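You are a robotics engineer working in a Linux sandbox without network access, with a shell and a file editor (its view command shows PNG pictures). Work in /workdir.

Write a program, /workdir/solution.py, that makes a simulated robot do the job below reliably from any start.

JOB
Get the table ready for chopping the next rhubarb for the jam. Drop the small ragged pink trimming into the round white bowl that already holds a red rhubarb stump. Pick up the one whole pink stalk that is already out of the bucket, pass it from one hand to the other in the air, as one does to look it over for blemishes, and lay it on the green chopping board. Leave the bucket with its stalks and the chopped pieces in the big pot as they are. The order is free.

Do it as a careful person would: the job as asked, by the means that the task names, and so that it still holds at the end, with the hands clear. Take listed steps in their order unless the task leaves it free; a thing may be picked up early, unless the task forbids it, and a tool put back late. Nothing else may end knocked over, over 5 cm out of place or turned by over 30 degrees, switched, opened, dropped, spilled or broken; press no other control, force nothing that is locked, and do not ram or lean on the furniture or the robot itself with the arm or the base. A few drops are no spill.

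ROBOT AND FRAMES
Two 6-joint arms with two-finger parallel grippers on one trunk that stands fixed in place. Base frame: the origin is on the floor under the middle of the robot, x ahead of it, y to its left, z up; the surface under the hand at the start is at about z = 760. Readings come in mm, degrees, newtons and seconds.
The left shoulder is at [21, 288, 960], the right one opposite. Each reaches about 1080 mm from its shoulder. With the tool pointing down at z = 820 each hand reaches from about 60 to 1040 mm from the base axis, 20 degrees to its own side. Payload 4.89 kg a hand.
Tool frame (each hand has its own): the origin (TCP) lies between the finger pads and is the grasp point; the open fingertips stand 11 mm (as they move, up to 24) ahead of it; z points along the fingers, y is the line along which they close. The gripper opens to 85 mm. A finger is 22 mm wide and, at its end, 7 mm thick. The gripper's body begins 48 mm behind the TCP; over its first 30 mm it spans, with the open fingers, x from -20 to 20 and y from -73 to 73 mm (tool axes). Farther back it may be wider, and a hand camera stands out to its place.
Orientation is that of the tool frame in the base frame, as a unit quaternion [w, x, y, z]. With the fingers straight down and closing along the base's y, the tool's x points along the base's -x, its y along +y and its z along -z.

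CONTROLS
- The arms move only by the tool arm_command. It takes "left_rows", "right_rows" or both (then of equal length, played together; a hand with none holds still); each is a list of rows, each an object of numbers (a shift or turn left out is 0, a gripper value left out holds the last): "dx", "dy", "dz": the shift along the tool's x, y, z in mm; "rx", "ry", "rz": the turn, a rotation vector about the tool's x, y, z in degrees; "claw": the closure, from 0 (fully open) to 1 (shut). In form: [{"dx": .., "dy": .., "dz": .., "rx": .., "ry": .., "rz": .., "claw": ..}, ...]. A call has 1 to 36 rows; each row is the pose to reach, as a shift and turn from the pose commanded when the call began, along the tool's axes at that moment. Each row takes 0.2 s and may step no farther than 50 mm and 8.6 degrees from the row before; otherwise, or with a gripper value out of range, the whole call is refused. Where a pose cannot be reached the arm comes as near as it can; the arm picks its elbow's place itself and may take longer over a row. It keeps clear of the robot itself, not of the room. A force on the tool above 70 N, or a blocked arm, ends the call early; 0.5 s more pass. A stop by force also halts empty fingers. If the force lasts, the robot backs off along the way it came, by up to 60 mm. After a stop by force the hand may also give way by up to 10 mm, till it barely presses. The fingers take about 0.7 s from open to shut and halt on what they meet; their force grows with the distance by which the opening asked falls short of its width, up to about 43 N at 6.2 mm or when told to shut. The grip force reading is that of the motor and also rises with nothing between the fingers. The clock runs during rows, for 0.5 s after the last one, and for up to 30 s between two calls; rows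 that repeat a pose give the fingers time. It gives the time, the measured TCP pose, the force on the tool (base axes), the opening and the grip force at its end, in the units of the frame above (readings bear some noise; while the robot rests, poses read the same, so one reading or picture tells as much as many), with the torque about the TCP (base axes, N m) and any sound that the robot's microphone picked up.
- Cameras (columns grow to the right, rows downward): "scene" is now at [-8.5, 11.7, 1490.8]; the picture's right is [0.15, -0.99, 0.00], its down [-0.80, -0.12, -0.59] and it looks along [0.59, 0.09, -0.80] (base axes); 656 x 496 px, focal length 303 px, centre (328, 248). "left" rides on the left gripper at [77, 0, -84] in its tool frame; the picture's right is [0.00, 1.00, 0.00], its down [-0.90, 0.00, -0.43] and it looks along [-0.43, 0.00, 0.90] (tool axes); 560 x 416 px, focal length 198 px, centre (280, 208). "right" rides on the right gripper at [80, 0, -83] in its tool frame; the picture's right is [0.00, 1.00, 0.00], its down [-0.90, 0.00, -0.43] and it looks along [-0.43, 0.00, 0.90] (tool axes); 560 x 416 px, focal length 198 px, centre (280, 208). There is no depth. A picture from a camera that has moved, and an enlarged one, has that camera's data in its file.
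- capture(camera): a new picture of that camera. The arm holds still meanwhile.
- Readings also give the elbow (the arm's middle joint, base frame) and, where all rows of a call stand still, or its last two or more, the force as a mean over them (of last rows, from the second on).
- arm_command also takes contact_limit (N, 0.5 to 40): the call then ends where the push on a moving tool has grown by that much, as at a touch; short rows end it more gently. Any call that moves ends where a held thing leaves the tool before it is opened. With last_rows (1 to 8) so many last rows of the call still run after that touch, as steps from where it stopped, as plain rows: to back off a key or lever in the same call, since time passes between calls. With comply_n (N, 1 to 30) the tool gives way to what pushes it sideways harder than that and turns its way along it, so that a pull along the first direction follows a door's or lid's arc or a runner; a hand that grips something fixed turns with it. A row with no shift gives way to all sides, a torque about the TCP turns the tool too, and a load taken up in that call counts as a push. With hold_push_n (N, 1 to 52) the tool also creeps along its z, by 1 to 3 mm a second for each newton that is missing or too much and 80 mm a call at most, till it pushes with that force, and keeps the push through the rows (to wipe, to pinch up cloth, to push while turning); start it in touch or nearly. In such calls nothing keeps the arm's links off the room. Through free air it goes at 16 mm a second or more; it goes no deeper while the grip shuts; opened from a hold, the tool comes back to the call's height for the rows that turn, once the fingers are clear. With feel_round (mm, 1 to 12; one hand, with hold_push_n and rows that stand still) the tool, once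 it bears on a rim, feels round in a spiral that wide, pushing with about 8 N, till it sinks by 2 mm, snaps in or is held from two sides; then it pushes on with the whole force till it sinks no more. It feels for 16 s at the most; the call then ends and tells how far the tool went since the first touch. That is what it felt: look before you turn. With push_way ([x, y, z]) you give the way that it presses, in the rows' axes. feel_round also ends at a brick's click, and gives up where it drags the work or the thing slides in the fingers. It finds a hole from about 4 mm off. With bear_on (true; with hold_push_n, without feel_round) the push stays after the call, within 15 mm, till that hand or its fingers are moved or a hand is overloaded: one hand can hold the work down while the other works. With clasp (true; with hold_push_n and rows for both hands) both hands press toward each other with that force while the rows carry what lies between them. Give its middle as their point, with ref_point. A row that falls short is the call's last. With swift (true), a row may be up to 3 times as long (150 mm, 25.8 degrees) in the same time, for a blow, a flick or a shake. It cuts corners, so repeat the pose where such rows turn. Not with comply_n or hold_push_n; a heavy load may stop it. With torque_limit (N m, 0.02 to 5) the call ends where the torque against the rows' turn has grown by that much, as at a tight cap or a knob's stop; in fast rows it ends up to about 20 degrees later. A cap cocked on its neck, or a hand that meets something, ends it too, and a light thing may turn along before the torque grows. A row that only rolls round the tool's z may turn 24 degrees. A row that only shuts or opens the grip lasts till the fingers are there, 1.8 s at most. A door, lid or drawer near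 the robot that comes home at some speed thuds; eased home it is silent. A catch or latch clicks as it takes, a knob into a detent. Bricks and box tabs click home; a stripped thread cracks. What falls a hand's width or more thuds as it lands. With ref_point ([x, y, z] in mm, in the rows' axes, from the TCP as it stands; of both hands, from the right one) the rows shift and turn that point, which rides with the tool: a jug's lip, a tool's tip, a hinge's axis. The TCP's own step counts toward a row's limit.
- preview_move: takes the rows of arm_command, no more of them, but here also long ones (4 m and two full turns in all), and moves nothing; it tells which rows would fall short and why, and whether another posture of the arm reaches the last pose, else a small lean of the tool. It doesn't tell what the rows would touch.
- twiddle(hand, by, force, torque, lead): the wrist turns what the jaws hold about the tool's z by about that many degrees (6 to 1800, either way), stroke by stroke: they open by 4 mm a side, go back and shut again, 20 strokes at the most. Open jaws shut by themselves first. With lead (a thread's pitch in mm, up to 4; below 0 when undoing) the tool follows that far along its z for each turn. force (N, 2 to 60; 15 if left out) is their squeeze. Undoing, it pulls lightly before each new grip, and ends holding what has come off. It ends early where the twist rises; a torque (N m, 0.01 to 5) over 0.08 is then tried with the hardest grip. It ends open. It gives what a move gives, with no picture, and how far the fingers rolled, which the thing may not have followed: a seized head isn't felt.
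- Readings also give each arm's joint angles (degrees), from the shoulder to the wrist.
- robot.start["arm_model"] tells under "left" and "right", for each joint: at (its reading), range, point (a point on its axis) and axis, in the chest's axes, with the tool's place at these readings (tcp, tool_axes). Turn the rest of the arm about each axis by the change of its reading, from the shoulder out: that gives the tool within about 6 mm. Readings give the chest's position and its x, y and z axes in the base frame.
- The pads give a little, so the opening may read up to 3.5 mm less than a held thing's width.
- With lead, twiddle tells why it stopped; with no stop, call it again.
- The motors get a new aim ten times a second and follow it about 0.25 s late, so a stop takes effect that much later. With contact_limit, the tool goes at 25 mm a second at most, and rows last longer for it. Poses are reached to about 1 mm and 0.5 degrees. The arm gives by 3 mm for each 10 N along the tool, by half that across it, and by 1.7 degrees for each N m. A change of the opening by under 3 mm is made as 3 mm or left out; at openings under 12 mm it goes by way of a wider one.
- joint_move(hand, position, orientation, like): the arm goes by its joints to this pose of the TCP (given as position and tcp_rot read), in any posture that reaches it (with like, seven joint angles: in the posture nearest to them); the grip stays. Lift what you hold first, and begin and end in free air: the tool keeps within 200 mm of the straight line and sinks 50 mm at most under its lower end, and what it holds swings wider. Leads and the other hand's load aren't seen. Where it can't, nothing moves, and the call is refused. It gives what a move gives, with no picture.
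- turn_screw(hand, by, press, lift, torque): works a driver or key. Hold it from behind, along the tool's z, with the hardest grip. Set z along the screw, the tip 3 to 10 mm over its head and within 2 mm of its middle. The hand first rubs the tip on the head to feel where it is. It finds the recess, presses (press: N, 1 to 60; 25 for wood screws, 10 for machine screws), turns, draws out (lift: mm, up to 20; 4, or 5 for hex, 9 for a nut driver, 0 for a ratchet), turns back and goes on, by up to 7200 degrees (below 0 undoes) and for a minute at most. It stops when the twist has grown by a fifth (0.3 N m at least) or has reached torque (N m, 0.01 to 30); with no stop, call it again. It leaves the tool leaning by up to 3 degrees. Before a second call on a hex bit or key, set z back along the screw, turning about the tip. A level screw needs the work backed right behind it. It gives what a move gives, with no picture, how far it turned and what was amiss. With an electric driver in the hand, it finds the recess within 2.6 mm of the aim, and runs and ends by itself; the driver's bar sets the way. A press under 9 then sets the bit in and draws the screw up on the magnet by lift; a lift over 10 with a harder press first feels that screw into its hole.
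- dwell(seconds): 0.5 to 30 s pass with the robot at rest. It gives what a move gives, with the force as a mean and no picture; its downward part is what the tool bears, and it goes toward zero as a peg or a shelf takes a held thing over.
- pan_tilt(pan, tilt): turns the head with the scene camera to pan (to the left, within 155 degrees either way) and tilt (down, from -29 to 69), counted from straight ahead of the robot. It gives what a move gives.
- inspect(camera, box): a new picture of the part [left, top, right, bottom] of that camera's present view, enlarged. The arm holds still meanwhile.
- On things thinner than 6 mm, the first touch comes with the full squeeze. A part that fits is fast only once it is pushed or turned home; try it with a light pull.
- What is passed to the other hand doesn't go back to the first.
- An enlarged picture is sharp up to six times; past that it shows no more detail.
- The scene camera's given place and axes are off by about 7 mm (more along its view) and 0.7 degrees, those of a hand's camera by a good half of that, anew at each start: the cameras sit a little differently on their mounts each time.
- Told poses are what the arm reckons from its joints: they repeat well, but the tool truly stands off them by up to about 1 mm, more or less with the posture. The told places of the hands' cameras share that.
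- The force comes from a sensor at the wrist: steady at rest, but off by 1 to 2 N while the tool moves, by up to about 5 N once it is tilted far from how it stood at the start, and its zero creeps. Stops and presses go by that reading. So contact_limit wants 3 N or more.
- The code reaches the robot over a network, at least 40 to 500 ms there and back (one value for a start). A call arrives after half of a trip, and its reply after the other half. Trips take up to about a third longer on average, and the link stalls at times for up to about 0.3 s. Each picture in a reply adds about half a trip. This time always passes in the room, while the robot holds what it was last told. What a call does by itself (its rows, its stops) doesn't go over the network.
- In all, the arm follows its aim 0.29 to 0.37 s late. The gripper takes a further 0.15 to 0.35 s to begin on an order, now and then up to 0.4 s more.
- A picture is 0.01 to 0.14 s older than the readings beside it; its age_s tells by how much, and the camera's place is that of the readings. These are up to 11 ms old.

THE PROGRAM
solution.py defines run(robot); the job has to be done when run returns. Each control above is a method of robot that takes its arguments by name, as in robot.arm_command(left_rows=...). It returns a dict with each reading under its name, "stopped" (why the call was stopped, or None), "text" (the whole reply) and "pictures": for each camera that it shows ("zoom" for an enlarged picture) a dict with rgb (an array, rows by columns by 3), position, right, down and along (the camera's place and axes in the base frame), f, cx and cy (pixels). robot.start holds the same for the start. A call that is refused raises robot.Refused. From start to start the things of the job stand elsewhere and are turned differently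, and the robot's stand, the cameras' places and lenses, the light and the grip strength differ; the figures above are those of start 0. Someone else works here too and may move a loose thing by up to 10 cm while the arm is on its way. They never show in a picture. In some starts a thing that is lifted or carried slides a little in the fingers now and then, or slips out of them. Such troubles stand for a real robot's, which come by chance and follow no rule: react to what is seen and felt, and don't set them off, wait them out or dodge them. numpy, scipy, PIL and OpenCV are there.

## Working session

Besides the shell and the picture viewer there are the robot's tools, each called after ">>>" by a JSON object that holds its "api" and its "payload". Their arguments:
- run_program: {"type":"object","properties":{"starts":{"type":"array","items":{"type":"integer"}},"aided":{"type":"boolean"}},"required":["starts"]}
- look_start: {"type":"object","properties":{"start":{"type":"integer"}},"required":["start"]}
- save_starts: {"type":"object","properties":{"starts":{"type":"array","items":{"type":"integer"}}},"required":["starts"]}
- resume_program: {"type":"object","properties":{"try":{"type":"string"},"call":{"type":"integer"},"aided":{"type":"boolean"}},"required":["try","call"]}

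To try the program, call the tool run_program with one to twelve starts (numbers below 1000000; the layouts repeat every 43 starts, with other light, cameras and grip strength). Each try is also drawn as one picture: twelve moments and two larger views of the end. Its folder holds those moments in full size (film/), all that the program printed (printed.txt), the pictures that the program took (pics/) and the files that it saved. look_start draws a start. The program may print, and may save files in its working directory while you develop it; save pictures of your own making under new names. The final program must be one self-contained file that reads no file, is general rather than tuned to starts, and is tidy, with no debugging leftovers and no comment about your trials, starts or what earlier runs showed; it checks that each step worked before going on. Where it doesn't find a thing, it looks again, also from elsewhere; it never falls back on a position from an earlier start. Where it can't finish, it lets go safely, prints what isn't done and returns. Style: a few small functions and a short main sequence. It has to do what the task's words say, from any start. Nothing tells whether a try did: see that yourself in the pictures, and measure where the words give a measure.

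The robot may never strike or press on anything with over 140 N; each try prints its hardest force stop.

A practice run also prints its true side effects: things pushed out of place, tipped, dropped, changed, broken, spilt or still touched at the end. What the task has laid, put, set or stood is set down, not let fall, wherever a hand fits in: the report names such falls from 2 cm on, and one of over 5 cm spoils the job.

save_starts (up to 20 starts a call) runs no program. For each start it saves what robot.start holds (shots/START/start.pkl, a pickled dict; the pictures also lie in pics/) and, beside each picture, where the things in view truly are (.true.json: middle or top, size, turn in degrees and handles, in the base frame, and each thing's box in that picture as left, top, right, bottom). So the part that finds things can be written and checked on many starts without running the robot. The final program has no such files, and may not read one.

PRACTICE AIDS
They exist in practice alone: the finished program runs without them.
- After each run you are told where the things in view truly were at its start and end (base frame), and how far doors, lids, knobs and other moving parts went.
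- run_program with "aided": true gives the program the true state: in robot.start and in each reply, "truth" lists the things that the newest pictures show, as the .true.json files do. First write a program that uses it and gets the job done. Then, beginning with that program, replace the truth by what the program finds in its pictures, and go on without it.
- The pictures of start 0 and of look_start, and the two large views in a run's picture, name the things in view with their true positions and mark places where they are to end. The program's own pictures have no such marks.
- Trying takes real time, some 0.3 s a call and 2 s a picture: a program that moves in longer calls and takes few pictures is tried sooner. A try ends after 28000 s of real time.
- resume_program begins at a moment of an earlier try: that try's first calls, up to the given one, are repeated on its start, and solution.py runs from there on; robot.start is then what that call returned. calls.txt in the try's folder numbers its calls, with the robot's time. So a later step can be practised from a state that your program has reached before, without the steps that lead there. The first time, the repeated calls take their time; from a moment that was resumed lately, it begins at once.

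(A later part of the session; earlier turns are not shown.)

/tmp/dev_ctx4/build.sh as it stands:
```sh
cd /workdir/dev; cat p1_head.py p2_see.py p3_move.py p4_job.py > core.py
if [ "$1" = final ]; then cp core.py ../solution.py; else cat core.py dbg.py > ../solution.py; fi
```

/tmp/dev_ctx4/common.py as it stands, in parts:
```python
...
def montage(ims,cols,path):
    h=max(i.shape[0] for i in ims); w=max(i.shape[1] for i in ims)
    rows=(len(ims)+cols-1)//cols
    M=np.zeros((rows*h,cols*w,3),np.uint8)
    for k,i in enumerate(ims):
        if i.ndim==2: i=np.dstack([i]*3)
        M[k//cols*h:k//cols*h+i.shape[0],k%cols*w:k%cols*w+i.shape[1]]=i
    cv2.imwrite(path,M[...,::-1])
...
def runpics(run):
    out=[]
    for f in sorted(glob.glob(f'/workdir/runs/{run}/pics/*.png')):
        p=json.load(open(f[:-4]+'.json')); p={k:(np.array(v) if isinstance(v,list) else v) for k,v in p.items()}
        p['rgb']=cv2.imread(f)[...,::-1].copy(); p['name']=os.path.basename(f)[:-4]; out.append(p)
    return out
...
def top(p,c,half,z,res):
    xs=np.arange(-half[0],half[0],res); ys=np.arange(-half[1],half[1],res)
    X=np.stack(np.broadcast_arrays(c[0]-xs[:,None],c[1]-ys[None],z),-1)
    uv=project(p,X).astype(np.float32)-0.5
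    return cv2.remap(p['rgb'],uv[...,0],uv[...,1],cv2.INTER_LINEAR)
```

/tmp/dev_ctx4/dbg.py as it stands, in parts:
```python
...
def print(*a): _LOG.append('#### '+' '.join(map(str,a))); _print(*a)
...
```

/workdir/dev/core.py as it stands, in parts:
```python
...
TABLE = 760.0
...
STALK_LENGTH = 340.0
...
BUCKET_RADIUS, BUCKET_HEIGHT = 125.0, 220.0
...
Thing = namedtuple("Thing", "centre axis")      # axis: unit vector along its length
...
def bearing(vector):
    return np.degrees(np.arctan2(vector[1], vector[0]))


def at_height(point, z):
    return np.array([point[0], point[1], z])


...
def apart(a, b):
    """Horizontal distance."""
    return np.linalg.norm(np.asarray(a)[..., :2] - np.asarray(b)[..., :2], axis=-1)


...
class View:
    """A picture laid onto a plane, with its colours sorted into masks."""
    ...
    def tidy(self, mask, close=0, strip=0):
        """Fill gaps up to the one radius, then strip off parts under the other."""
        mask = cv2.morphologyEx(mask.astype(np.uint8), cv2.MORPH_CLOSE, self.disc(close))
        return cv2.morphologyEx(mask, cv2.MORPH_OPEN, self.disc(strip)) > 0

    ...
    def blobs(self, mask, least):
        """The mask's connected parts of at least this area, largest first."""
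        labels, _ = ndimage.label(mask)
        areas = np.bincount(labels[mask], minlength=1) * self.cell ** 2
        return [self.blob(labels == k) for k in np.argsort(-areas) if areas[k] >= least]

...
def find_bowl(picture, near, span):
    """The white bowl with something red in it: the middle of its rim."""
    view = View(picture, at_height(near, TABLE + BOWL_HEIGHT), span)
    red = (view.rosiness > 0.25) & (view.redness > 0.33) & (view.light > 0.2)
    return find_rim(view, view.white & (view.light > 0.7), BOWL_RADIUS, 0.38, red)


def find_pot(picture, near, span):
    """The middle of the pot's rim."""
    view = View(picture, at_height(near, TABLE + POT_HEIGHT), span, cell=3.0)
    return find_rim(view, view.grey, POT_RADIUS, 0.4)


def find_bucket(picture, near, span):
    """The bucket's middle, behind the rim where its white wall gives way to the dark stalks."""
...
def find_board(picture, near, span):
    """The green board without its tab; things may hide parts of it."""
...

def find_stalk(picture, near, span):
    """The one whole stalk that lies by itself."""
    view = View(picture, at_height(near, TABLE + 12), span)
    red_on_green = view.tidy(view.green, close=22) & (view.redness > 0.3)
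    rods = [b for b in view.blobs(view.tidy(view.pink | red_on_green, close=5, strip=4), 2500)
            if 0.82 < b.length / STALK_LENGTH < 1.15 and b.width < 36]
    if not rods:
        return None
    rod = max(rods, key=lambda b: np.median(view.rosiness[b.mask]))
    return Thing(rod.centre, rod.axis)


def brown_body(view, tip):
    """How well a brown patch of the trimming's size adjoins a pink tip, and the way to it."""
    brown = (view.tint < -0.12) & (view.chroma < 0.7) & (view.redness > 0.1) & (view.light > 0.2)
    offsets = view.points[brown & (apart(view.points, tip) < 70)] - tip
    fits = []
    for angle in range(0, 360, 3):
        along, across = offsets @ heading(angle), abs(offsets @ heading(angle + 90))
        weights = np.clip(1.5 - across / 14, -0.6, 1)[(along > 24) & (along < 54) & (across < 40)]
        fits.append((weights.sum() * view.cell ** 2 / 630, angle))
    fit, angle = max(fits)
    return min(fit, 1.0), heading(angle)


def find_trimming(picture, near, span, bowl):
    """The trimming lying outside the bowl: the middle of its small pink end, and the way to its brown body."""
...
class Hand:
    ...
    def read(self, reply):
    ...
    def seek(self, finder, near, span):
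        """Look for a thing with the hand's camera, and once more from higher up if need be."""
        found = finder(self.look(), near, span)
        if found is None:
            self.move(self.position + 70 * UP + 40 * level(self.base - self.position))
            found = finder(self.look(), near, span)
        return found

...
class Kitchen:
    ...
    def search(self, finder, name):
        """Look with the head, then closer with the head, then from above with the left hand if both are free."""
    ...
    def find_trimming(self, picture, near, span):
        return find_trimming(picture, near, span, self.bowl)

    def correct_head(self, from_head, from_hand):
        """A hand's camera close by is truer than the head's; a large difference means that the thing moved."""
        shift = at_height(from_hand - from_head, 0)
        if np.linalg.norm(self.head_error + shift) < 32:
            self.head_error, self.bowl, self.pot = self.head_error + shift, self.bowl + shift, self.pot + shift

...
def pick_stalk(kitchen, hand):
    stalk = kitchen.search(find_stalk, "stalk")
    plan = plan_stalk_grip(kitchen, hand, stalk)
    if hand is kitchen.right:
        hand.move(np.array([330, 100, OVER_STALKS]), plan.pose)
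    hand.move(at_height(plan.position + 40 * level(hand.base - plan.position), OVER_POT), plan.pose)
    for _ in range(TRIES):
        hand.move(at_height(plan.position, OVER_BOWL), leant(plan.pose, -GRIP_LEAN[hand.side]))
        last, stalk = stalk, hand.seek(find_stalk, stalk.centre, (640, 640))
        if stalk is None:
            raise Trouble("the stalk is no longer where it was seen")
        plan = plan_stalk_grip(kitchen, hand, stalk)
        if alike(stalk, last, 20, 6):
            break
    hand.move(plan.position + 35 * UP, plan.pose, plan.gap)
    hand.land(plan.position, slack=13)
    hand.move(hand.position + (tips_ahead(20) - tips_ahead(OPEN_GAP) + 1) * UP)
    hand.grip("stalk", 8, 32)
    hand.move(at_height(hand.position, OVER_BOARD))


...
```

>>> {"api": "run_program", "payload": {"starts": [4000,4003,4006,4009,4012,4015,4017,4019,4022,4025,4027,4029]}}

```text
start 4000: the program ran to its end; ended at 136 s after 73 calls; force stops 0; side effects: none; picture: runs/045_start4000/film.png
truly, at the start (base frame, mm): rhubarb trimming middle [561.0, -213.0, 765.0], turned 90.0 degrees; scrap bowl middle [710.0, -180.0, 794.0], turned 90.0 degrees; rhubarb stalk middle [358.0, 192.0, 769.0], turned 122.0 degrees; chopping board middle [374.0, -179.0, 764.0], turned 91.0 degrees; rhubarb stalk middle [496.0, -452.0, 959.0], turned 40.0 degrees; rhubarb stalk middle [481.0, -473.0, 1023.0], turned 97.0 degrees; rhubarb stalk middle [527.0, -498.0, 959.0], turned -9.0 degrees; rhubarb stalk middle [402.0, -437.0, 962.0], turned 91.0 degrees; rhubarb stalk middle [539.0, -479.0, 907.0], turned 7.0 degrees; rhubarb stalk middle [540.0, -520.0, 988.0], turned 88.0 degrees; rhubarb stalk middle [461.0, -439.0, 902.0], turned 95.0 degrees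; rhubarb stalk middle [518.0, -507.0, 897.0], turned 1.0 degrees; rhubarb stalk middle [565.0, -534.0, 933.0], turned -31.0 degrees; rhubarb stalk middle [497.0, -515.0, 913.0], turned -7.0 degrees; rhubarb stalk middle [438.0, -526.0, 996.0], turned 163.0 degrees; rhubarb stalk middle [471.0, -523.0, 934.0], turned 119.0 degrees
truly, at the end (base frame, mm): rhubarb trimming middle [715.0, -186.0, 796.0], turned 89.0 degrees; scrap bowl middle [710.0, -180.0, 794.0], turned 90.0 degrees; rhubarb stalk middle [369.0, -188.0, 777.0], turned 59.0 degrees; chopping board middle [374.0, -179.0, 764.0], turned 91.0 degrees; sugar tub middle [560.0, 450.0, 833.0], turned 50.0 degrees; rhubarb stalk middle [402.0, -437.0, 962.0], turned 91.0 degrees; rhubarb stalk middle [481.0, -473.0, 1023.0], turned 97.0 degrees; rhubarb stalk middle [387.0, -520.0, 1001.0], turned 152.0 degrees
truly, parts that move: shutter button slides from 0 (shut) to 2 (open) mm: -0 at the start, -0 to -0 on the way, -0 at the end; bucket handle turns from 0 (shut) to 251 (open) degrees: -0 at the start, -0 to -0 on the way, -0 at the end
done: the trimming into the bowl
done: the stalk onto the board

start 4003: the program ran to its end; ended at 156 s after 86 calls; force stops 0; side effects: none; picture: runs/045_start4003/film.png
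truly, at the start (base frame, mm): rhubarb trimming middle [634.0, -136.0, 765.0], turned 170.0 degrees; scrap bowl middle [760.0, -130.0, 794.0], turned 90.0 degrees; rhubarb stalk middle [331.0, 357.0, 769.0], turned -93.0 degrees; chopping board middle [395.0, 6.0, 764.0], turned 5.0 degrees; rhubarb stalk middle [531.0, -423.0, 1023.0], turned 97.0 degrees; rhubarb stalk middle [546.0, -402.0, 959.0], turned 40.0 degrees; rhubarb stalk middle [590.0, -470.0, 988.0], turned 88.0 degrees; rhubarb stalk middle [577.0, -448.0, 959.0], turned -9.0 degrees; rhubarb stalk middle [452.0, -387.0, 962.0], turned 91.0 degrees; rhubarb stalk middle [589.0, -429.0, 907.0], turned 7.0 degrees; rhubarb stalk middle [488.0, -476.0, 996.0], turned 163.0 degrees; rhubarb stalk middle [511.0, -389.0, 902.0], turned 95.0 degrees; rhubarb stalk middle [615.0, -484.0, 933.0], turned -31.0 degrees; rhubarb stalk middle [521.0, -473.0, 934.0], turned 119.0 degrees; rhubarb stalk middle [547.0, -465.0, 913.0], turned -7.0 degrees; rhubarb stalk middle [437.0, -470.0, 1001.0], turned 152.0 degrees
truly, at the end (base frame, mm): rhubarb trimming middle [769.0, -133.0, 794.0], turned 121.0 degrees; scrap bowl middle [760.0, -130.0, 794.0], turned 90.0 degrees; rhubarb stalk middle [403.0, 31.0, 777.0], turned -144.0 degrees; chopping board middle [395.0, 6.0, 764.0], turned 5.0 degrees; rhubarb stalk middle [452.0, -387.0, 962.0], turned 91.0 degrees; rhubarb stalk middle [437.0, -470.0, 1001.0], turned 152.0 degrees; sugar tub middle [610.0, 500.0, 833.0], turned 50.0 degrees; rhubarb stalk middle [531.0, -423.0, 1023.0], turned 97.0 degrees
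truly, parts that move: shutter button slides from 0 (shut) to 2 (open) mm: -0 at the start, -0 to -0 on the way, -0 at the end; bucket handle turns from 0 (shut) to 251 (open) degrees: -0 at the start, -0 to -0 on the way, -0 at the end
done: the trimming into the bowl
done: the stalk onto the board

start 4006: the program ran to its end; ended at 127 s after 71 calls; force stops 0; side effects: none; picture: runs/045_start4006/film.png
truly, at the start (base frame, mm): rhubarb trimming middle [598.0, -92.0, 765.0], turned 5.0 degrees; scrap bowl middle [760.0, -130.0, 794.0], turned 90.0 degrees; rhubarb stalk middle [316.0, 221.0, 769.0], turned 94.0 degrees; chopping board middle [424.0, -129.0, 764.0], turned 91.0 degrees; rhubarb stalk middle [452.0, -387.0, 962.0], turned 91.0 degrees; rhubarb stalk middle [531.0, -423.0, 1023.0], turned 97.0 degrees; rhubarb stalk middle [546.0, -402.0, 959.0], turned 40.0 degrees; rhubarb stalk middle [437.0, -470.0, 1001.0], turned 152.0 degrees; rhubarb stalk middle [427.0, -461.0, 967.0], turned 109.0 degrees; rhubarb stalk middle [511.0, -389.0, 902.0], turned 95.0 degrees; rhubarb stalk middle [488.0, -476.0, 996.0], turned 163.0 degrees; rhubarb stalk middle [477.0, -436.0, 901.0], turned 58.0 degrees; rhubarb stalk middle [471.0, -496.0, 961.0], turned 115.0 degrees; rhubarb stalk middle [577.0, -448.0, 959.0], turned -9.0 degrees; rhubarb stalk middle [450.0, -502.0, 969.0], turned -155.0 degrees; rhubarb stalk middle [429.0, -516.0, 991.0], turned 134.0 degrees
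truly, at the end (base frame, mm): rhubarb trimming middle [747.0, -123.0, 789.0], turned -50.0 degrees; scrap bowl middle [760.0, -130.0, 794.0], turned 90.0 degrees; rhubarb stalk middle [407.0, -130.0, 777.0], turned 59.0 degrees; chopping board middle [424.0, -129.0, 764.0], turned 91.0 degrees; rhubarb stalk middle [452.0, -387.0, 962.0], turned 91.0 degrees; rhubarb stalk middle [437.0, -470.0, 1001.0], turned 152.0 degrees; sugar tub middle [610.0, 500.0, 833.0], turned 50.0 degrees; rhubarb stalk middle [531.0, -423.0, 1023.0], turned 97.0 degrees; rhubarb stalk middle [427.0, -461.0, 967.0], turned 109.0 degrees
truly, parts that move: shutter button slides from 0 (shut) to 2 (open) mm: -0 at the start, -0 to -0 on the way, -0 at the end; bucket handle turns from 0 (shut) to 251 (open) degrees: -0 at the start, -0 to -0 on the way, -0 at the end
done: the trimming into the bowl
done: the stalk onto the board

start 4009: the program ran to its end; ended at 129 s after 71 calls; force stops 0; side effects: none; picture: runs/045_start4009/film.png
truly, at the start (base frame, mm): rhubarb trimming middle [561.0, -213.0, 765.0], turned 90.0 degrees; scrap bowl middle [710.0, -180.0, 794.0], turned 90.0 degrees; rhubarb stalk middle [319.0, 182.0, 769.0], turned 44.0 degrees; chopping board middle [374.0, -179.0, 764.0], turned 91.0 degrees; rhubarb stalk middle [481.0, -473.0, 1023.0], turned 97.0 degrees; rhubarb stalk middle [540.0, -520.0, 988.0], turned 88.0 degrees; rhubarb stalk middle [527.0, -498.0, 959.0], turned -9.0 degrees; rhubarb stalk middle [496.0, -452.0, 959.0], turned 40.0 degrees; rhubarb stalk middle [565.0, -534.0, 933.0], turned -31.0 degrees; rhubarb stalk middle [539.0, -479.0, 907.0], turned 7.0 degrees; rhubarb stalk middle [438.0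, -526.0, 996.0], turned 163.0 degrees; rhubarb stalk middle [471.0, -523.0, 934.0], turned 119.0 degrees; rhubarb stalk middle [497.0, -515.0, 913.0], turned -7.0 degrees; rhubarb stalk middle [518.0, -507.0, 897.0], turned 1.0 degrees; rhubarb stalk middle [402.0, -437.0, 962.0], turned 91.0 degrees; rhubarb stalk middle [508.0, -547.0, 914.0], turned -66.0 degrees
truly, at the end (base frame, mm): rhubarb trimming middle [714.0, -188.0, 797.0], turned 83.0 degrees; scrap bowl middle [710.0, -180.0, 794.0], turned 90.0 degrees; rhubarb stalk middle [362.0, -184.0, 777.0], turned 61.0 degrees; chopping board middle [374.0, -179.0, 764.0], turned 91.0 degrees; sugar tub middle [560.0, 450.0, 833.0], turned 50.0 degrees; rhubarb stalk middle [402.0, -437.0, 962.0], turned 91.0 degrees; rhubarb stalk middle [481.0, -473.0, 1023.0], turned 97.0 degrees; rhubarb stalk middle [387.0, -520.0, 1001.0], turned 152.0 degrees
truly, parts that move: bucket handle turns from 0 (shut) to 251 (open) degrees: -0 at the start, -0 to -0 on the way, -0 at the end; shutter button slides from 0 (shut) to 2 (open) mm: -0 at the start, -0 to -0 on the way, -0 at the end
done: the trimming into the bowl
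done: the stalk onto the board

start 4012: the program ran to its end; ended at 214 s after 110 calls; force stops 0; side effects: none; picture: runs/045_start4012/film.png
truly, at the start (base frame, mm): rhubarb trimming middle [611.0, -86.0, 765.0], turned -19.0 degrees; scrap bowl middle [760.0, -130.0, 794.0], turned 90.0 degrees; rhubarb stalk middle [453.0, 343.0, 769.0], turned -85.0 degrees; chopping board middle [424.0, -129.0, 764.0], turned 91.0 degrees; rhubarb stalk middle [483.0, -381.0, 953.0], turned 73.0 degrees; rhubarb stalk middle [531.0, -423.0, 1023.0], turned 97.0 degrees; rhubarb stalk middle [546.0, -402.0, 959.0], turned 40.0 degrees; rhubarb stalk middle [437.0, -470.0, 1001.0], turned 152.0 degrees; rhubarb stalk middle [427.0, -461.0, 967.0], turned 109.0 degrees; rhubarb stalk middle [488.0, -476.0, 996.0], turned 163.0 degrees; rhubarb stalk middle [512.0, -388.0, 902.0], turned 95.0 degrees; rhubarb stalk middle [478.0, -431.0, 898.0], turned 58.0 degrees; rhubarb stalk middle [577.0, -448.0, 959.0], turned -9.0 degrees; rhubarb stalk middle [471.0, -496.0, 961.0], turned 115.0 degrees; stock pot middle [713.0, 174.0, 840.0], turned 94.0 degrees; rhubarb stalk middle [450.0, -502.0, 969.0], turned -155.0 degrees
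truly, at the end (base frame, mm): rhubarb trimming middle [747.0, -126.0, 790.0], turned -39.0 degrees; scrap bowl middle [760.0, -130.0, 794.0], turned 90.0 degrees; rhubarb stalk middle [405.0, -127.0, 777.0], turned -122.0 degrees; chopping board middle [424.0, -129.0, 764.0], turned 91.0 degrees; rhubarb stalk middle [437.0, -470.0, 1001.0], turned 152.0 degrees; sugar tub middle [610.0, 500.0, 833.0], turned 50.0 degrees; rhubarb stalk middle [531.0, -423.0, 1023.0], turned 97.0 degrees; rhubarb stalk middle [483.0, -381.0, 953.0], turned 73.0 degrees; rhubarb stalk middle [427.0, -461.0, 967.0], turned 109.0 degrees
truly, parts that move: bucket handle turns from 0 (shut) to 251 (open) degrees: -0 at the start, -0 to -0 on the way, -0 at the end; shutter button slides from 0 (shut) to 2 (open) mm: -0 at the start, -0 to -0 on the way, -0 at the end
done: the trimming into the bowl
went wrong: the stalk does not lie well on the board
done: the stalk onto the board

start 4015: the program ran to its end; ended at 135 s after 71 calls; force stops 0; side effects: none; picture: runs/045_start4015/film.png
truly, at the start (base frame, mm): rhubarb trimming middle [661.0, -163.0, 765.0], turned 90.0 degrees; scrap bowl middle [810.0, -130.0, 794.0], turned 90.0 degrees; rhubarb stalk middle [513.0, 218.0, 769.0], turned 60.0 degrees; chopping board middle [474.0, -129.0, 764.0], turned 91.0 degrees; rhubarb stalk middle [502.0, -387.0, 962.0], turned 91.0 degrees; rhubarb stalk middle [581.0, -423.0, 1023.0], turned 97.0 degrees; rhubarb stalk middle [487.0, -470.0, 1001.0], turned 152.0 degrees; rhubarb stalk middle [596.0, -402.0, 959.0], turned 40.0 degrees; rhubarb stalk middle [477.0, -461.0, 967.0], turned 109.0 degrees; rhubarb stalk middle [561.0, -389.0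, 902.0], turned 95.0 degrees; rhubarb stalk middle [538.0, -476.0, 996.0], turned 163.0 degrees; rhubarb stalk middle [527.0, -436.0, 901.0], turned 58.0 degrees; rhubarb stalk middle [500.0, -502.0, 969.0], turned -155.0 degrees; rhubarb stalk middle [521.0, -496.0, 961.0], turned 115.0 degrees; rhubarb stalk middle [479.0, -516.0, 991.0], turned 134.0 degrees; rhubarb stalk middle [627.0, -448.0, 959.0], turned -9.0 degrees
truly, at the end (base frame, mm): rhubarb trimming middle [823.0, -137.0, 793.0], turned 120.0 degrees; scrap bowl middle [810.0, -130.0, 794.0], turned 90.0 degrees; rhubarb stalk middle [462.0, -130.0, 777.0], turned 60.0 degrees; chopping board middle [474.0, -129.0, 764.0], turned 91.0 degrees
truly, parts that move: shutter button slides from 0 (shut) to 2 (open) mm: -0 at the start, -0 to -0 on the way, -0 at the end; bucket handle turns from 0 (shut) to 251 (open) degrees: -0 at the start, -0 to -0 on the way, -0 at the end
done: the trimming into the bowl
done: the stalk onto the board

start 4017: the program ran to its end; ended at 131 s after 71 calls; force stops 0; side effects: none; picture: runs/045_start4017/film.png
truly, at the start (base frame, mm): rhubarb trimming middle [676.0, -94.0, 765.0], turned -149.0 degrees; scrap bowl middle [810.0, -130.0, 794.0], turned 90.0 degrees; rhubarb stalk middle [461.0, 284.0, 769.0], turned -61.0 degrees; chopping board middle [474.0, -129.0, 764.0], turned 91.0 degrees; rhubarb stalk middle [502.0, -387.0, 962.0], turned 91.0 degrees; rhubarb stalk middle [581.0, -423.0, 1023.0], turned 97.0 degrees; rhubarb stalk middle [596.0, -402.0, 959.0], turned 40.0 degrees; rhubarb stalk middle [561.0, -389.0, 902.0], turned 95.0 degrees; stock pot middle [763.0, 174.0, 840.0], turned 94.0 degrees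; rhubarb stalk middle [477.0, -461.0, 967.0], turned 109.0 degrees; rhubarb stalk middle [487.0, -470.0, 1001.0], turned 152.0 degrees; sugar tub middle [660.0, 500.0, 833.0], turned 50.0 degrees; rhubarb stalk middle [527.0, -436.0, 901.0], turned 58.0 degrees; rhubarb stalk middle [538.0, -476.0, 996.0], turned 163.0 degrees; rhubarb stalk middle [627.0, -448.0, 959.0], turned -9.0 degrees; rhubarb stalk middle [521.0, -496.0, 961.0], turned 115.0 degrees
truly, at the end (base frame, mm): rhubarb trimming middle [821.0, -122.0, 794.0], turned -157.0 degrees; scrap bowl middle [810.0, -130.0, 794.0], turned 90.0 degrees; rhubarb stalk middle [460.0, -129.0, 777.0], turned -121.0 degrees; chopping board middle [474.0, -129.0, 764.0], turned 91.0 degrees
truly, parts that move: shutter button slides from 0 (shut) to 2 (open) mm: -0 at the start, -0 to -0 on the way, -0 at the end; bucket handle turns from 0 (shut) to 251 (open) degrees: -0 at the start, -0 to -0 on the way, -0 at the end
done: the trimming into the bowl
done: the stalk onto the board

start 4019: the program ran to its end; ended at 143 s after 71 calls; force stops 0; side effects: none; picture: runs/045_start4019/film.png
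truly, at the start (base frame, mm): rhubarb trimming middle [611.0, -262.0, 765.0], turned 90.0 degrees; scrap bowl middle [760.0, -230.0, 794.0], turned 90.0 degrees; rhubarb stalk middle [378.0, 171.0, 769.0], turned 137.0 degrees; chopping board middle [424.0, -228.0, 764.0], turned 91.0 degrees; rhubarb stalk middle [452.0, -487.0, 962.0], turned 91.0 degrees; rhubarb stalk middle [531.0, -523.0, 1023.0], turned 97.0 degrees; stock pot middle [713.0, 74.0, 840.0], turned 94.0 degrees; rhubarb stalk middle [438.0, -570.0, 1001.0], turned 152.0 degrees; rhubarb stalk middle [427.0, -561.0, 967.0], turned 109.0 degrees; rhubarb stalk middle [546.0, -502.0, 959.0], turned 40.0 degrees; rhubarb stalk middle [511.0, -488.0, 902.0], turned 95.0 degrees; rhubarb stalk middle [489.0, -576.0, 996.0], turned 163.0 degrees; rhubarb piece middle [678.0, 71.0, 775.0], turned 90.0 degrees; rhubarb stalk middle [477.0, -536.0, 901.0], turned 58.0 degrees; rhubarb piece middle [681.0, 36.0, 773.0], turned 90.0 degrees; rhubarb piece middle [676.0, 106.0, 772.0], turned 90.0 degrees
truly, at the end (base frame, mm): rhubarb trimming middle [765.0, -240.0, 796.0], turned 84.0 degrees; scrap bowl middle [760.0, -230.0, 794.0], turned 90.0 degrees; rhubarb stalk middle [421.0, -228.0, 777.0], turned 59.0 degrees; chopping board middle [424.0, -228.0, 764.0], turned 91.0 degrees; sugar tub middle [610.0, 400.0, 833.0], turned 50.0 degrees
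truly, parts that move: shutter button slides from 0 (shut) to 2 (open) mm: -0 at the start, -0 to -0 on the way, -0 at the end; bucket handle turns from 0 (shut) to 251 (open) degrees: -0 at the start, -0 to -0 on the way, -0 at the end
done: the trimming into the bowl
done: the stalk onto the board

start 4022: the program ran to its end; ended at 132 s after 71 calls; force stops 0; side effects: none; picture: runs/045_start4022/film.png
truly, at the start (base frame, mm): rhubarb trimming middle [635.0, -189.0, 765.0], turned 179.0 degrees; scrap bowl middle [760.0, -130.0, 794.0], turned 90.0 degrees; rhubarb stalk middle [356.0, 307.0, 769.0], turned -117.0 degrees; chopping board middle [424.0, -129.0, 764.0], turned 91.0 degrees; rhubarb stalk middle [457.0, -569.0, 968.0], turned -114.0 degrees; rhubarb stalk middle [429.0, -516.0, 991.0], turned 134.0 degrees; rhubarb stalk middle [423.0, -515.0, 975.0], turned 180.0 degrees; rhubarb stalk middle [450.0, -502.0, 969.0], turned -155.0 degrees; rhubarb stalk middle [437.0, -470.0, 1001.0], turned 152.0 degrees; rhubarb stalk middle [471.0, -496.0, 961.0], turned 115.0 degrees; rhubarb stalk middle [427.0, -461.0, 967.0], turned 109.0 degrees; rhubarb stalk middle [521.0, -539.0, 964.0], turned 140.0 degrees; rhubarb stalk middle [488.0, -476.0, 996.0], turned 163.0 degrees; rhubarb stalk middle [499.0, -537.0, 924.0], turned -105.0 degrees; rhubarb stalk middle [511.0, -512.0, 934.0], turned 110.0 degrees; rhubarb stalk middle [521.0, -473.0, 934.0], turned 119.0 degrees
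truly, at the end (base frame, mm): rhubarb trimming middle [777.0, -127.0, 791.0], turned 162.0 degrees; scrap bowl middle [760.0, -130.0, 794.0], turned 90.0 degrees; rhubarb stalk middle [411.0, -129.0, 777.0], turned -121.0 degrees; chopping board middle [424.0, -129.0, 764.0], turned 91.0 degrees; rhubarb stalk middle [452.0, -387.0, 962.0], turned 91.0 degrees; rhubarb stalk middle [437.0, -470.0, 1001.0], turned 152.0 degrees; sugar tub middle [610.0, 500.0, 833.0], turned 50.0 degrees; rhubarb stalk middle [531.0, -423.0, 1023.0], turned 97.0 degrees
truly, parts that move: shutter button slides from 0 (shut) to 2 (open) mm: -0 at the start, -0 to -0 on the way, -0 at the end; bucket handle turns from 0 (shut) to 251 (open) degrees: -0 at the start, -0 to -0 on the way, -0 at the end
done: the trimming into the bowl
done: the stalk onto the board

start 4025: the program ran to its end; ended at 133 s after 71 calls; force stops 0; side effects: none; picture: runs/045_start4025/film.png
truly, at the start (base frame, mm): rhubarb trimming middle [581.0, -183.0, 765.0], turned -169.0 degrees; scrap bowl middle [710.0, -180.0, 794.0], turned 90.0 degrees; rhubarb stalk middle [334.0, 218.0, 769.0], turned -148.0 degrees; chopping board middle [374.0, -179.0, 764.0], turned 91.0 degrees; rhubarb stalk middle [402.0, -437.0, 962.0], turned 91.0 degrees; stock pot middle [663.0, 124.0, 840.0], turned 94.0 degrees; rhubarb stalk middle [481.0, -473.0, 1023.0], turned 97.0 degrees; rhubarb stalk middle [496.0, -452.0, 959.0], turned 40.0 degrees; rhubarb stalk middle [387.0, -520.0, 1001.0], turned 152.0 degrees; rhubarb stalk middle [377.0, -511.0, 967.0], turned 109.0 degrees; rhubarb piece middle [626.0, 156.0, 772.0], turned 90.0 degrees; rhubarb stalk middle [461.0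, -439.0, 902.0], turned 95.0 degrees; rhubarb piece middle [628.0, 121.0, 775.0], turned 90.0 degrees; rhubarb piece middle [595.0, 84.0, 772.0], turned 90.0 degrees; rhubarb piece middle [658.0, 193.0, 772.0], turned 90.0 degrees; rhubarb stalk middle [438.0, -526.0, 996.0], turned 163.0 degrees
truly, at the end (base frame, mm): rhubarb trimming middle [714.0, -176.0, 794.0], turned -158.0 degrees; scrap bowl middle [710.0, -180.0, 794.0], turned 90.0 degrees; rhubarb stalk middle [357.0, -179.0, 777.0], turned -121.0 degrees; chopping board middle [374.0, -179.0, 764.0], turned 91.0 degrees; sugar tub middle [560.0, 450.0, 833.0], turned 50.0 degrees; rhubarb stalk middle [402.0, -437.0, 962.0], turned 91.0 degrees; rhubarb stalk middle [481.0, -473.0, 1023.0], turned 97.0 degrees; rhubarb stalk middle [387.0, -520.0, 1001.0], turned 152.0 degrees
truly, parts that move: shutter button slides from 0 (shut) to 2 (open) mm: -0 at the start, -0 to -0 on the way, -0 at the end; bucket handle turns from 0 (shut) to 251 (open) degrees: -0 at the start, -0 to -0 on the way, -0 at the end
done: the trimming into the bowl
done: the stalk onto the board

start 4027: the program ran to its end; ended at 158 s after 71 calls; force stops 0; side effects: none; picture: runs/045_start4027/film.png
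truly, at the start (base frame, mm): rhubarb trimming middle [561.0, -263.0, 765.0], turned 90.0 degrees; scrap bowl middle [710.0, -230.0, 794.0], turned 90.0 degrees; rhubarb stalk middle [342.0, 215.0, 769.0], turned 109.0 degrees; chopping board middle [374.0, -229.0, 764.0], turned 91.0 degrees; stock pot middle [663.0, 74.0, 840.0], turned 94.0 degrees; rhubarb stalk middle [402.0, -487.0, 962.0], turned 91.0 degrees; rhubarb piece middle [593.0, 68.0, 775.0], turned 90.0 degrees; rhubarb piece middle [595.0, 34.0, 772.0], turned 90.0 degrees; rhubarb piece middle [628.0, 71.0, 775.0], turned 90.0 degrees; rhubarb piece middle [631.0, 36.0, 773.0], turned 90.0 degrees; rhubarb piece middle [633.0, 1.0, 773.0], turned 90.0 degrees; rhubarb piece middle [626.0, 106.0, 772.0], turned 90.0 degrees; rhubarb piece middle [665.0, 38.0, 772.0], turned 90.0 degrees; rhubarb piece middle [663.0, 73.0, 771.0], turned 90.0 degrees; rhubarb piece middle [668.0, 4.0, 773.0], turned 90.0 degrees; rhubarb piece middle [623.0, 141.0, 772.0], turned 90.0 degrees
truly, at the end (base frame, mm): rhubarb trimming middle [716.0, -237.0, 796.0], turned 89.0 degrees; scrap bowl middle [710.0, -230.0, 794.0], turned 90.0 degrees; rhubarb stalk middle [365.0, -228.0, 777.0], turned 60.0 degrees; chopping board middle [374.0, -229.0, 764.0], turned 91.0 degrees; sugar tub middle [560.0, 400.0, 833.0], turned 50.0 degrees; rhubarb stalk middle [402.0, -487.0, 962.0], turned 91.0 degrees
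truly, parts that move: shutter button slides from 0 (shut) to 2 (open) mm: -0 at the start, -0 to -0 on the way, -0 at the end; bucket handle turns from 0 (shut) to 251 (open) degrees: -0 at the start, -0 to -0 on the way, -0 at the end
done: the trimming into the bowl
done: the stalk onto the board

start 4029: the program ran to its end; ended at 125 s after 71 calls; force stops 0; side effects: none; picture: runs/045_start4029/film.png
truly, at the start (base frame, mm): rhubarb trimming middle [609.0, -88.0, 765.0], turned -148.0 degrees; scrap bowl middle [760.0, -130.0, 794.0], turned 90.0 degrees; rhubarb stalk middle [412.0, 213.0, 769.0], turned 136.0 degrees; chopping board middle [424.0, -129.0, 764.0], turned 91.0 degrees; rhubarb stalk middle [452.0, -387.0, 962.0], turned 91.0 degrees; rhubarb stalk middle [531.0, -423.0, 1023.0], turned 97.0 degrees; rhubarb stalk middle [546.0, -402.0, 959.0], turned 40.0 degrees; rhubarb stalk middle [437.0, -470.0, 1001.0], turned 152.0 degrees; rhubarb stalk middle [427.0, -461.0, 967.0], turned 109.0 degrees; rhubarb stalk middle [511.0, -389.0, 902.0], turned 95.0 degrees; rhubarb stalk middle [488.0, -476.0, 996.0], turned 163.0 degrees; rhubarb stalk middle [477.0, -436.0, 901.0], turned 58.0 degrees; rhubarb stalk middle [471.0, -496.0, 961.0], turned 115.0 degrees; rhubarb stalk middle [450.0, -502.0, 969.0], turned -155.0 degrees; rhubarb stalk middle [577.0, -448.0, 959.0], turned -9.0 degrees; rhubarb stalk middle [521.0, -473.0, 934.0], turned 119.0 degrees
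truly, at the end (base frame, mm): rhubarb trimming middle [765.0, -126.0, 794.0], turned -140.0 degrees; scrap bowl middle [760.0, -130.0, 794.0], turned 90.0 degrees; rhubarb stalk middle [402.0, -134.0, 777.0], turned 59.0 degrees; chopping board middle [424.0, -129.0, 764.0], turned 91.0 degrees; rhubarb stalk middle [452.0, -387.0, 962.0], turned 91.0 degrees; rhubarb stalk middle [437.0, -470.0, 1001.0], turned 152.0 degrees; sugar tub middle [610.0, 500.0, 833.0], turned 50.0 degrees; rhubarb stalk middle [531.0, -423.0, 1023.0], turned 97.0 degrees
truly, parts that move: shutter button slides from 0 (shut) to 2 (open) mm: -0 at the start, -0 to -0 on the way, -0 at the end; bucket handle turns from 0 (shut) to 251 (open) degrees: -0 at the start, -0 to -0 on the way, -0 at the end
done: the trimming into the bowl
done: the stalk onto the board
```

```bash
cd /workdir && ls runs/045_start4012 runs/045_start4012/pics | head -80; sed -n 40,112p runs/045_start4012/calls.txt | cut -c1-200; cat dev/common.py
```

```text
runs/045_start4012:
calls.txt
film
film.png
pics
printed.txt
solution.py

runs/045_start4012/pics:
000_left.json
000_left.png
000_right.json
000_right.png
000_scene.json
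000_scene.png
003_scene.json
003_scene.png
004_right.json
004_right.png
011_scene.json
011_scene.png
012_scene.json
012_scene.png
013_scene.json
013_scene.png
014_scene.json
014_scene.png
018_left.json
018_left.png
021_left.json
021_left.png
031_scene.json
031_scene.png
032_scene.json
032_scene.png
033_scene.json
033_scene.png
034_scene.json
034_scene.png
038_left.json
038_left.png
040_left.json
040_left.png
053_left.json
053_left.png
059_left.json
059_left.png
064_scene.json
064_scene.png
065_scene.json
065_scene.png
066_scene.json
066_scene.png
067_scene.json
067_scene.png
068_scene.json
068_scene.png
073_right.json
073_right.png
083_left.json
083_left.png
097_scene.json
097_scene.png
099_scene.json
099_scene.png
107_scene.json
107_scene.png
108_scene.json
108_scene.png
110_scene.json
110_scene.png
111_scene.json
111_scene.png
112_scene.json
112_scene.png
113_scene.json
113_scene.png
116_left.json
116_left.png
123_scene.json
40 78.6 s arm_command
41 78.9 s capture
42 80.6 s arm_command
43 85.5 s arm_command
44 87.0 s arm_command
45 89.1 s arm_command
46 89.4 s capture
47 91.4 s arm_command
48 97.4 s arm_command
49 97.7 s capture
50 98.1 s capture
51 98.6 s capture
52 99.2 s capture
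53 99.6 s capture
54 103.7 s arm_command
55 107.6 s arm_command
56 109.5 s arm_command
57 109.9 s capture
58 112.1 s arm_command
59 115.3 s arm_command
60 116.8 s arm_command
61 118.7 s arm_command
62 121.0 s arm_command
63 123.6 s arm_command
64 126.7 s arm_command
65 127.0 s capture
66 129.4 s arm_command
67 131.1 s arm_command
68 134.0 s arm_command
69 136.1 s arm_command
70 137.8 s arm_command
71 139.7 s arm_command
72 141.2 s arm_command
73 142.7 s arm_command
74 146.4 s arm_command
75 150.3 s arm_command
76 150.6 s capture
77 156.7 s arm_command
78 157.0 s capture
79 158.8 s arm_command
80 161.8 s arm_command
81 163.5 s arm_command
82 165.5 s arm_command
83 167.8 s arm_command
84 172.9 s arm_command
85 173.2 s capture
86 173.6 s capture
87 175.3 s arm_command
88 175.6 s capture
89 176.0 s capture
90 176.6 s capture
91 177.1 s capture
92 182.4 s arm_command
93 184.5 s arm_command
94 184.8 s capture
95 187.0 s arm_command
96 189.7 s arm_command
97 191.2 s arm_command
98 192.9 s arm_command
99 195.2 s arm_command
100 195.5 s capture
101 197.4 s arm_command
102 197.7 s capture
103 199.5 s arm_command
104 202.3 s arm_command
105 203.8 s arm_command
106 205.7 s arm_command
107 208.0 s arm_command
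108 213.1 s arm_command
109 213.4 s capture
110 213.8 s capture
import pickle, json, glob, os, numpy as np, cv2
def load(s): return pickle.load(open(f'/workdir/shots/{s}/start.pkl','rb'))
def truth(s):
    out={}
    for c in ('scene','left','right'):
        for t in json.load(open(f'/workdir/shots/{s}/pics/000_{c}.true.json'))['things']:
            out[(t['name'],tuple(t['centre']))]=t
    return list(out.values())
def starts(): return sorted(int(os.path.basename(p)) for p in glob.glob('/workdir/shots/*') if os.path.exists(p+'/start.pkl'))
def montage(ims,cols,path):
    h=max(i.shape[0] for i in ims); w=max(i.shape[1] for i in ims)
    rows=(len(ims)+cols-1)//cols
    M=np.zeros((rows*h,cols*w,3),np.uint8)
    for k,i in enumerate(ims):
        if i.ndim==2: i=np.dstack([i]*3)
        M[k//cols*h:k//cols*h+i.shape[0],k%cols*w:k%cols*w+i.shape[1]]=i
    cv2.imwrite(path,M[...,::-1])
def label(im,t):
    im=np.ascontiguousarray(im).copy(); cv2.putText(im,str(t),(5,20),0,0.7,(255,255,0),2); return im
def ray(p,u,v):
    d=np.array(p['along'])+np.array(p['right'])*(u-p['cx'])/p['f']+np.array(p['down'])*(v-p['cy'])/p['f']
    return np.array(p['position']),d/np.linalg.norm(d)
def tri(rays):
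    A=sum(np.eye(3)-np.outer(d,d) for o,d in rays); b=sum((np.eye(3)-np.outer(d,d))@o for o,d in rays)
    x=np.linalg.solve(A,b); return x,[round(float(np.linalg.norm(np.cross(x-o,d))),1) for o,d in rays]
def offset(s):
    return np.array([t for t in truth(s) if t['name']=='scrap bowl'][0]['centre'])-[710,-130,794]
def runpics(run):
    out=[]
    for f in sorted(glob.glob(f'/workdir/runs/{run}/pics/*.png')):
        p=json.load(open(f[:-4]+'.json')); p={k:(np.array(v) if isinstance(v,list) else v) for k,v in p.items()}
        p['rgb']=cv2.imread(f)[...,::-1].copy(); p['name']=os.path.basename(f)[:-4]; out.append(p)
    return out
def show(ps,cols,path='/workdir/v/a.png',w=420):
    montage([label(cv2.resize(p['rgb'],(w,int(w*.75)),interpolation=cv2.INTER_AREA),p['name']) for p in ps],cols,path)
def project(p,X):
    d=np.asarray(X,float)-p['position']; z=d@p['along']
    return np.stack([p['cx']+p['f']*(d@p['right'])/z,p['cy']+p['f']*(d@p['down'])/z],-1)
def top(p,c,half,z,res):
    xs=np.arange(-half[0],half[0],res); ys=np.arange(-half[1],half[1],res)
    X=np.stack(np.broadcast_arrays(c[0]-xs[:,None],c[1]-ys[None],z),-1)
    uv=project(p,X).astype(np.float32)-0.5
    return cv2.remap(p['rgb'],uv[...,0],uv[...,1],cv2.INTER_LINEAR)
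```

View /workdir/runs/045_start4012/film.png

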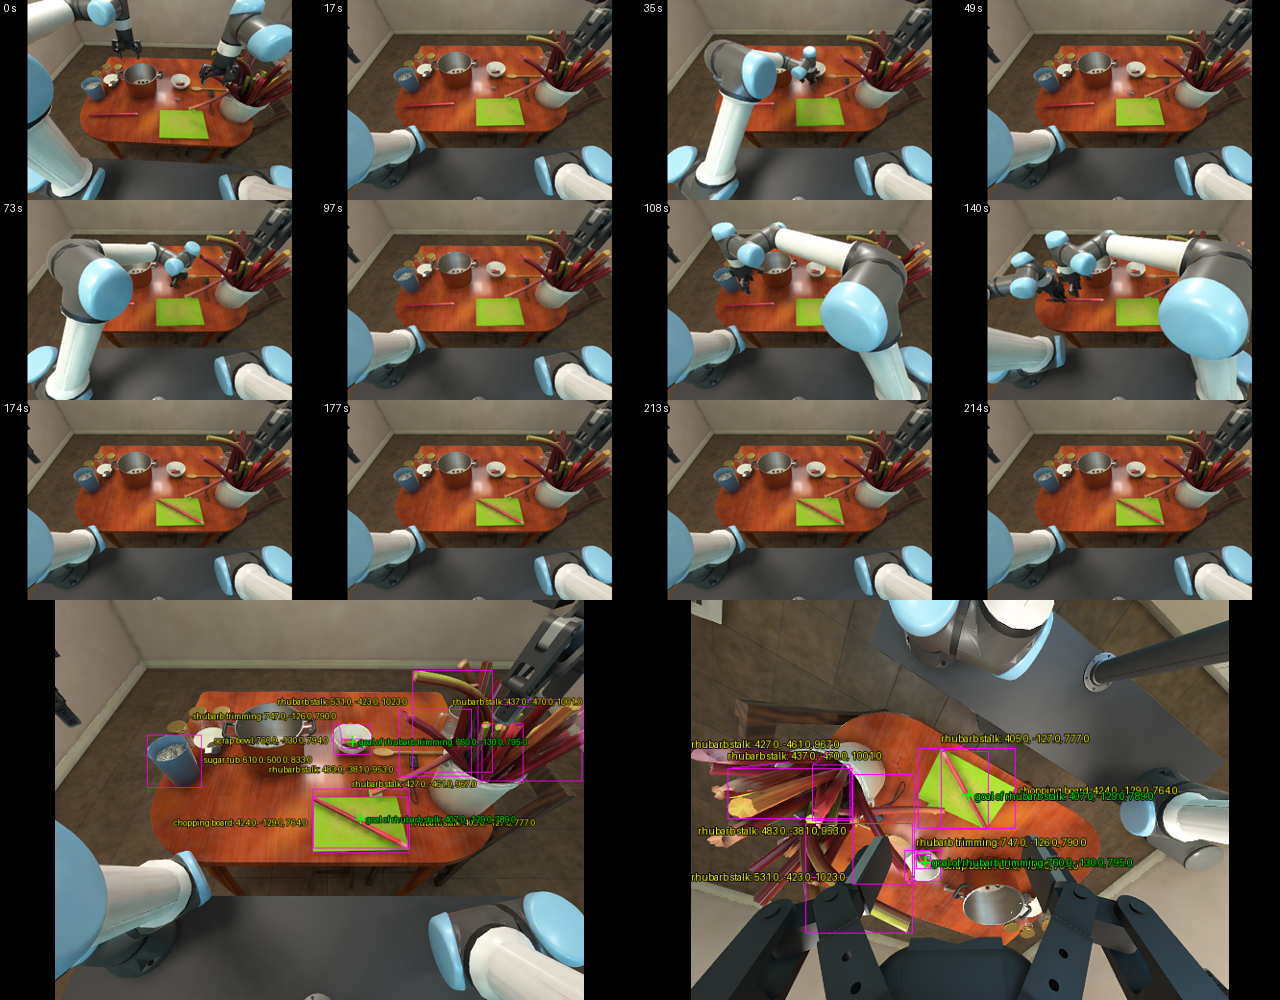

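```bash
cd /workdir/dev && cat > /tmp/chk.py <<'E'
import sys; sys.path.insert(0,'/workdir/dev')
from common import *
import core as S
ps=[p for p in runpics('045_start4012') if 'scene' in p['name']]
for p in ps:
    s=S.find_stalk(p,[600,0],(950,1600)); b=S.find_board(p,[600,0],(950,1600))
    f=lambda t: None if t is None else (t.centre.round(0)[:2],round(S.bearing(t.axis)%180))
    print(p['name'],f(s),f(b))
p=[p for p in ps if p['name'].startswith('107')][0]
view=S.View(p,S.at_height([600,0],S.TABLE+12),(950,1600))
red_on_green = view.tidy(view.green, close=22) & (view.redness > 0.3)
m=view.tidy(view.pink | red_on_green, close=5, strip=4)
for b in view.blobs(m,2000): print(b.centre.round(),round(b.length),round(b.width),np.median(view.rosiness[b.mask]))
t=top(p,[600,0],(475,800),772,2)
montage([t,(m[::-1,::-1]*255).astype(np.uint8)],1,'/workdir/v/a.png')
E
python /tmp/chk.py
```

```text
000_scene (array([453., 342.]), 94) (array([ 408., -123.]), 91)
003_scene (array([453., 342.]), 94) (array([ 407., -123.]), 92)
011_scene (array([452., 345.]), 94) (array([ 407., -124.]), 91)
012_scene (array([453., 341.]), 94) (array([ 407., -123.]), 92)
013_scene (array([453., 342.]), 94) (array([ 407., -123.]), 92)
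014_scene (array([452., 346.]), 94) (array([ 407., -123.]), 92)
031_scene (array([452., 346.]), 94) (array([ 407., -124.]), 91)
032_scene (array([452., 347.]), 94) (array([ 407., -123.]), 92)
033_scene (array([452., 347.]), 94) (array([ 407., -123.]), 92)
034_scene (array([453., 342.]), 94) (array([ 407., -123.]), 92)
064_scene (array([452., 346.]), 94) (array([ 407., -124.]), 91)
065_scene (array([452., 347.]), 94) (array([ 407., -123.]), 92)
066_scene (array([452., 346.]), 94) (array([ 407., -123.]), 92)
067_scene (array([453., 342.]), 94) (array([ 407., -123.]), 92)
068_scene (array([453., 342.]), 94) (array([ 407., -123.]), 92)
097_scene (array([ 949., -649.]), 151) (array([ 407., -124.]), 91)
099_scene None (array([ 407., -123.]), 92)
107_scene (array([ 948., -649.]), 152) (array([ 407., -123.]), 92)
108_scene (array([ 948., -649.]), 152) (array([ 407., -123.]), 92)
110_scene (array([ 948., -649.]), 153) (array([ 407., -124.]), 91)
111_scene (array([ 410., -123.]), 58) (array([ 407., -123.]), 92)
112_scene (array([ 410., -123.]), 58) (array([ 407., -124.]), 92)
113_scene (array([ 410., -123.]), 58) (array([ 407., -124.]), 91)
123_scene None (array([ 409., -123.]), 92)
125_scene None (array([ 407., -123.]), 92)
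133_scene (array([ 408., -125.]), 58) (array([ 407., -124.]), 92)
134_scene (array([ 408., -125.]), 58) (array([ 407., -124.]), 91)
[ 821. -481.  772.] 408 162 0.4133981
[ 713. -704.  772.] 339 57 0.36070365
[ 948. -649.  772.] 297 32 0.34692228
[ 623. -740.  772.] 187 45 0.4026503
[ 410. -123.  772.] 322 19 0.24604282
```

View /workdir/v/a.png

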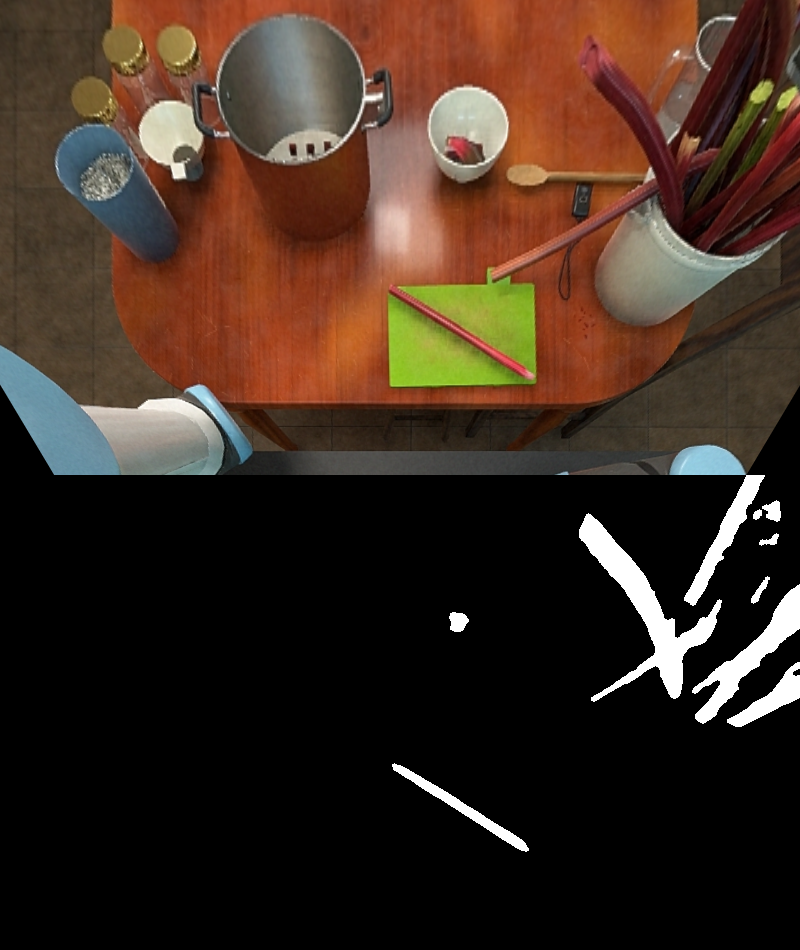

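```bash
cd /workdir/dev && python - <<'E'
import re
s=open('p2_see.py').read()
old=s[s.index('def find_stalk('):s.index('def brown_body')]
new='''def by_bucket(picture, point, bucket):
    """Whether the line of sight to a point leads over the bucket or among its stalks."""
    return apart(np.linspace(picture["position"], point), bucket).min() < 2 * BUCKET_RADIUS


def find_stalk(picture, near, span, bucket):
    """The one whole stalk that lies by itself."""
    view = View(picture, at_height(near, TABLE + 12), span)
    red_on_green = view.tidy(view.green, close=22) & (view.redness > 0.3)
    rods = [b for b in view.blobs(view.tidy(view.pink | red_on_green, close=5, strip=4), 2500)
            if 0.82 < b.length / STALK_LENGTH < 1.15 and b.width < 36 and not by_bucket(picture, b.centre, bucket)]
    if not rods:
        return None
    rod = max(rods, key=lambda b: np.median(view.rosiness[b.mask]))
    return Thing(rod.centre, rod.axis)


'''
s=s.replace(old,new); open('p2_see.py','w').write(s)
s=open('p4_job.py').read()
s=s.replace('''    def correct_head(self''','''    def find_stalk(self, picture, near, span):
        return find_stalk(picture, near, span, self.bucket)

    def correct_head(self''',1)
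s=s.replace('kitchen.search(find_stalk,','kitchen.search(kitchen.find_stalk,').replace('hand.seek(find_stalk,','hand.seek(kitchen.find_stalk,')
open('p4_job.py','w').write(s)
E
bash build.sh final; grep -n "find_stalk" core.py; awk 'length>120' core.py
cat > /workdir/dev/sweep.py <<'E'
import sys; sys.path.insert(0,'/workdir/dev')
from common import *
import core as S
from multiprocessing import Pool
N,SP=[600,0],(950,1600)
def one(run):
    cv2.setNumThreads(1)
    out=[]
    for p in runpics(run):
        if 'scene' not in p['name'] or p['name'].startswith('000'): continue
        bk=S.find_bucket(p,N,SP); bw=S.find_bowl(p,N,SP); pot=S.find_pot(p,N,SP); bd=S.find_board(p,N,SP)
        view=S.View(p,S.at_height(N,S.TABLE+12),SP)
        rg=view.tidy(view.green, close=22) & (view.redness > 0.3)
        rods=[(b.centre,b.length,b.width) for b in view.blobs(view.tidy(view.pink|rg,close=5,strip=4),2500) if 0.82<b.length/340<1.15 and b.width<36]
        tr=S.find_trimming(p,N,SP,bw) if bw is not None else None
        out.append(dict(run=run,name=p['name'],cam=p['position'],bucket=bk,bowl=bw,pot=pot,board=None if bd is None else tuple(bd),rods=rods,trim=None if tr is None else tuple(tr)))
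    return out
if __name__=='__main__':
    runs=sorted(os.path.basename(r) for r in glob.glob('/workdir/runs/*') if os.path.basename(r)[:3] in sys.argv[1:])
    with Pool(os.cpu_count()) as P: R=sum(P.map(one,runs,1),[])
    pickle.dump(R,open('/tmp/sweep.pkl','wb')); print(len(R))
E
nproc; ls /workdir/runs | cut -c1-3 | uniq -c | awk '$1>3'; time timeout 560 python sweep.py 021 035 038 045
```

```text
218:def find_stalk(picture, near, span, bucket):
506:    def find_stalk(self, picture, near, span):
507:        return find_stalk(picture, near, span, self.bucket)
743:    stalk = kitchen.search(kitchen.find_stalk, "stalk")
750:        last, stalk = stalk, hand.seek(kitchen.find_stalk, stalk.centre, (640, 640))
823:    stalk, board = kitchen.search(kitchen.find_stalk, "stalk"), kitchen.search(find_board, "board")
2
      6 008
     12 012
     11 013
     11 014
     12 017
     12 018
     10 019
     10 020
      9 021
     12 029
      8 030
     12 035
     11 038
     12 045
688
real	2m31.130s
user	4m55.495s
sys	0m2.645s
```

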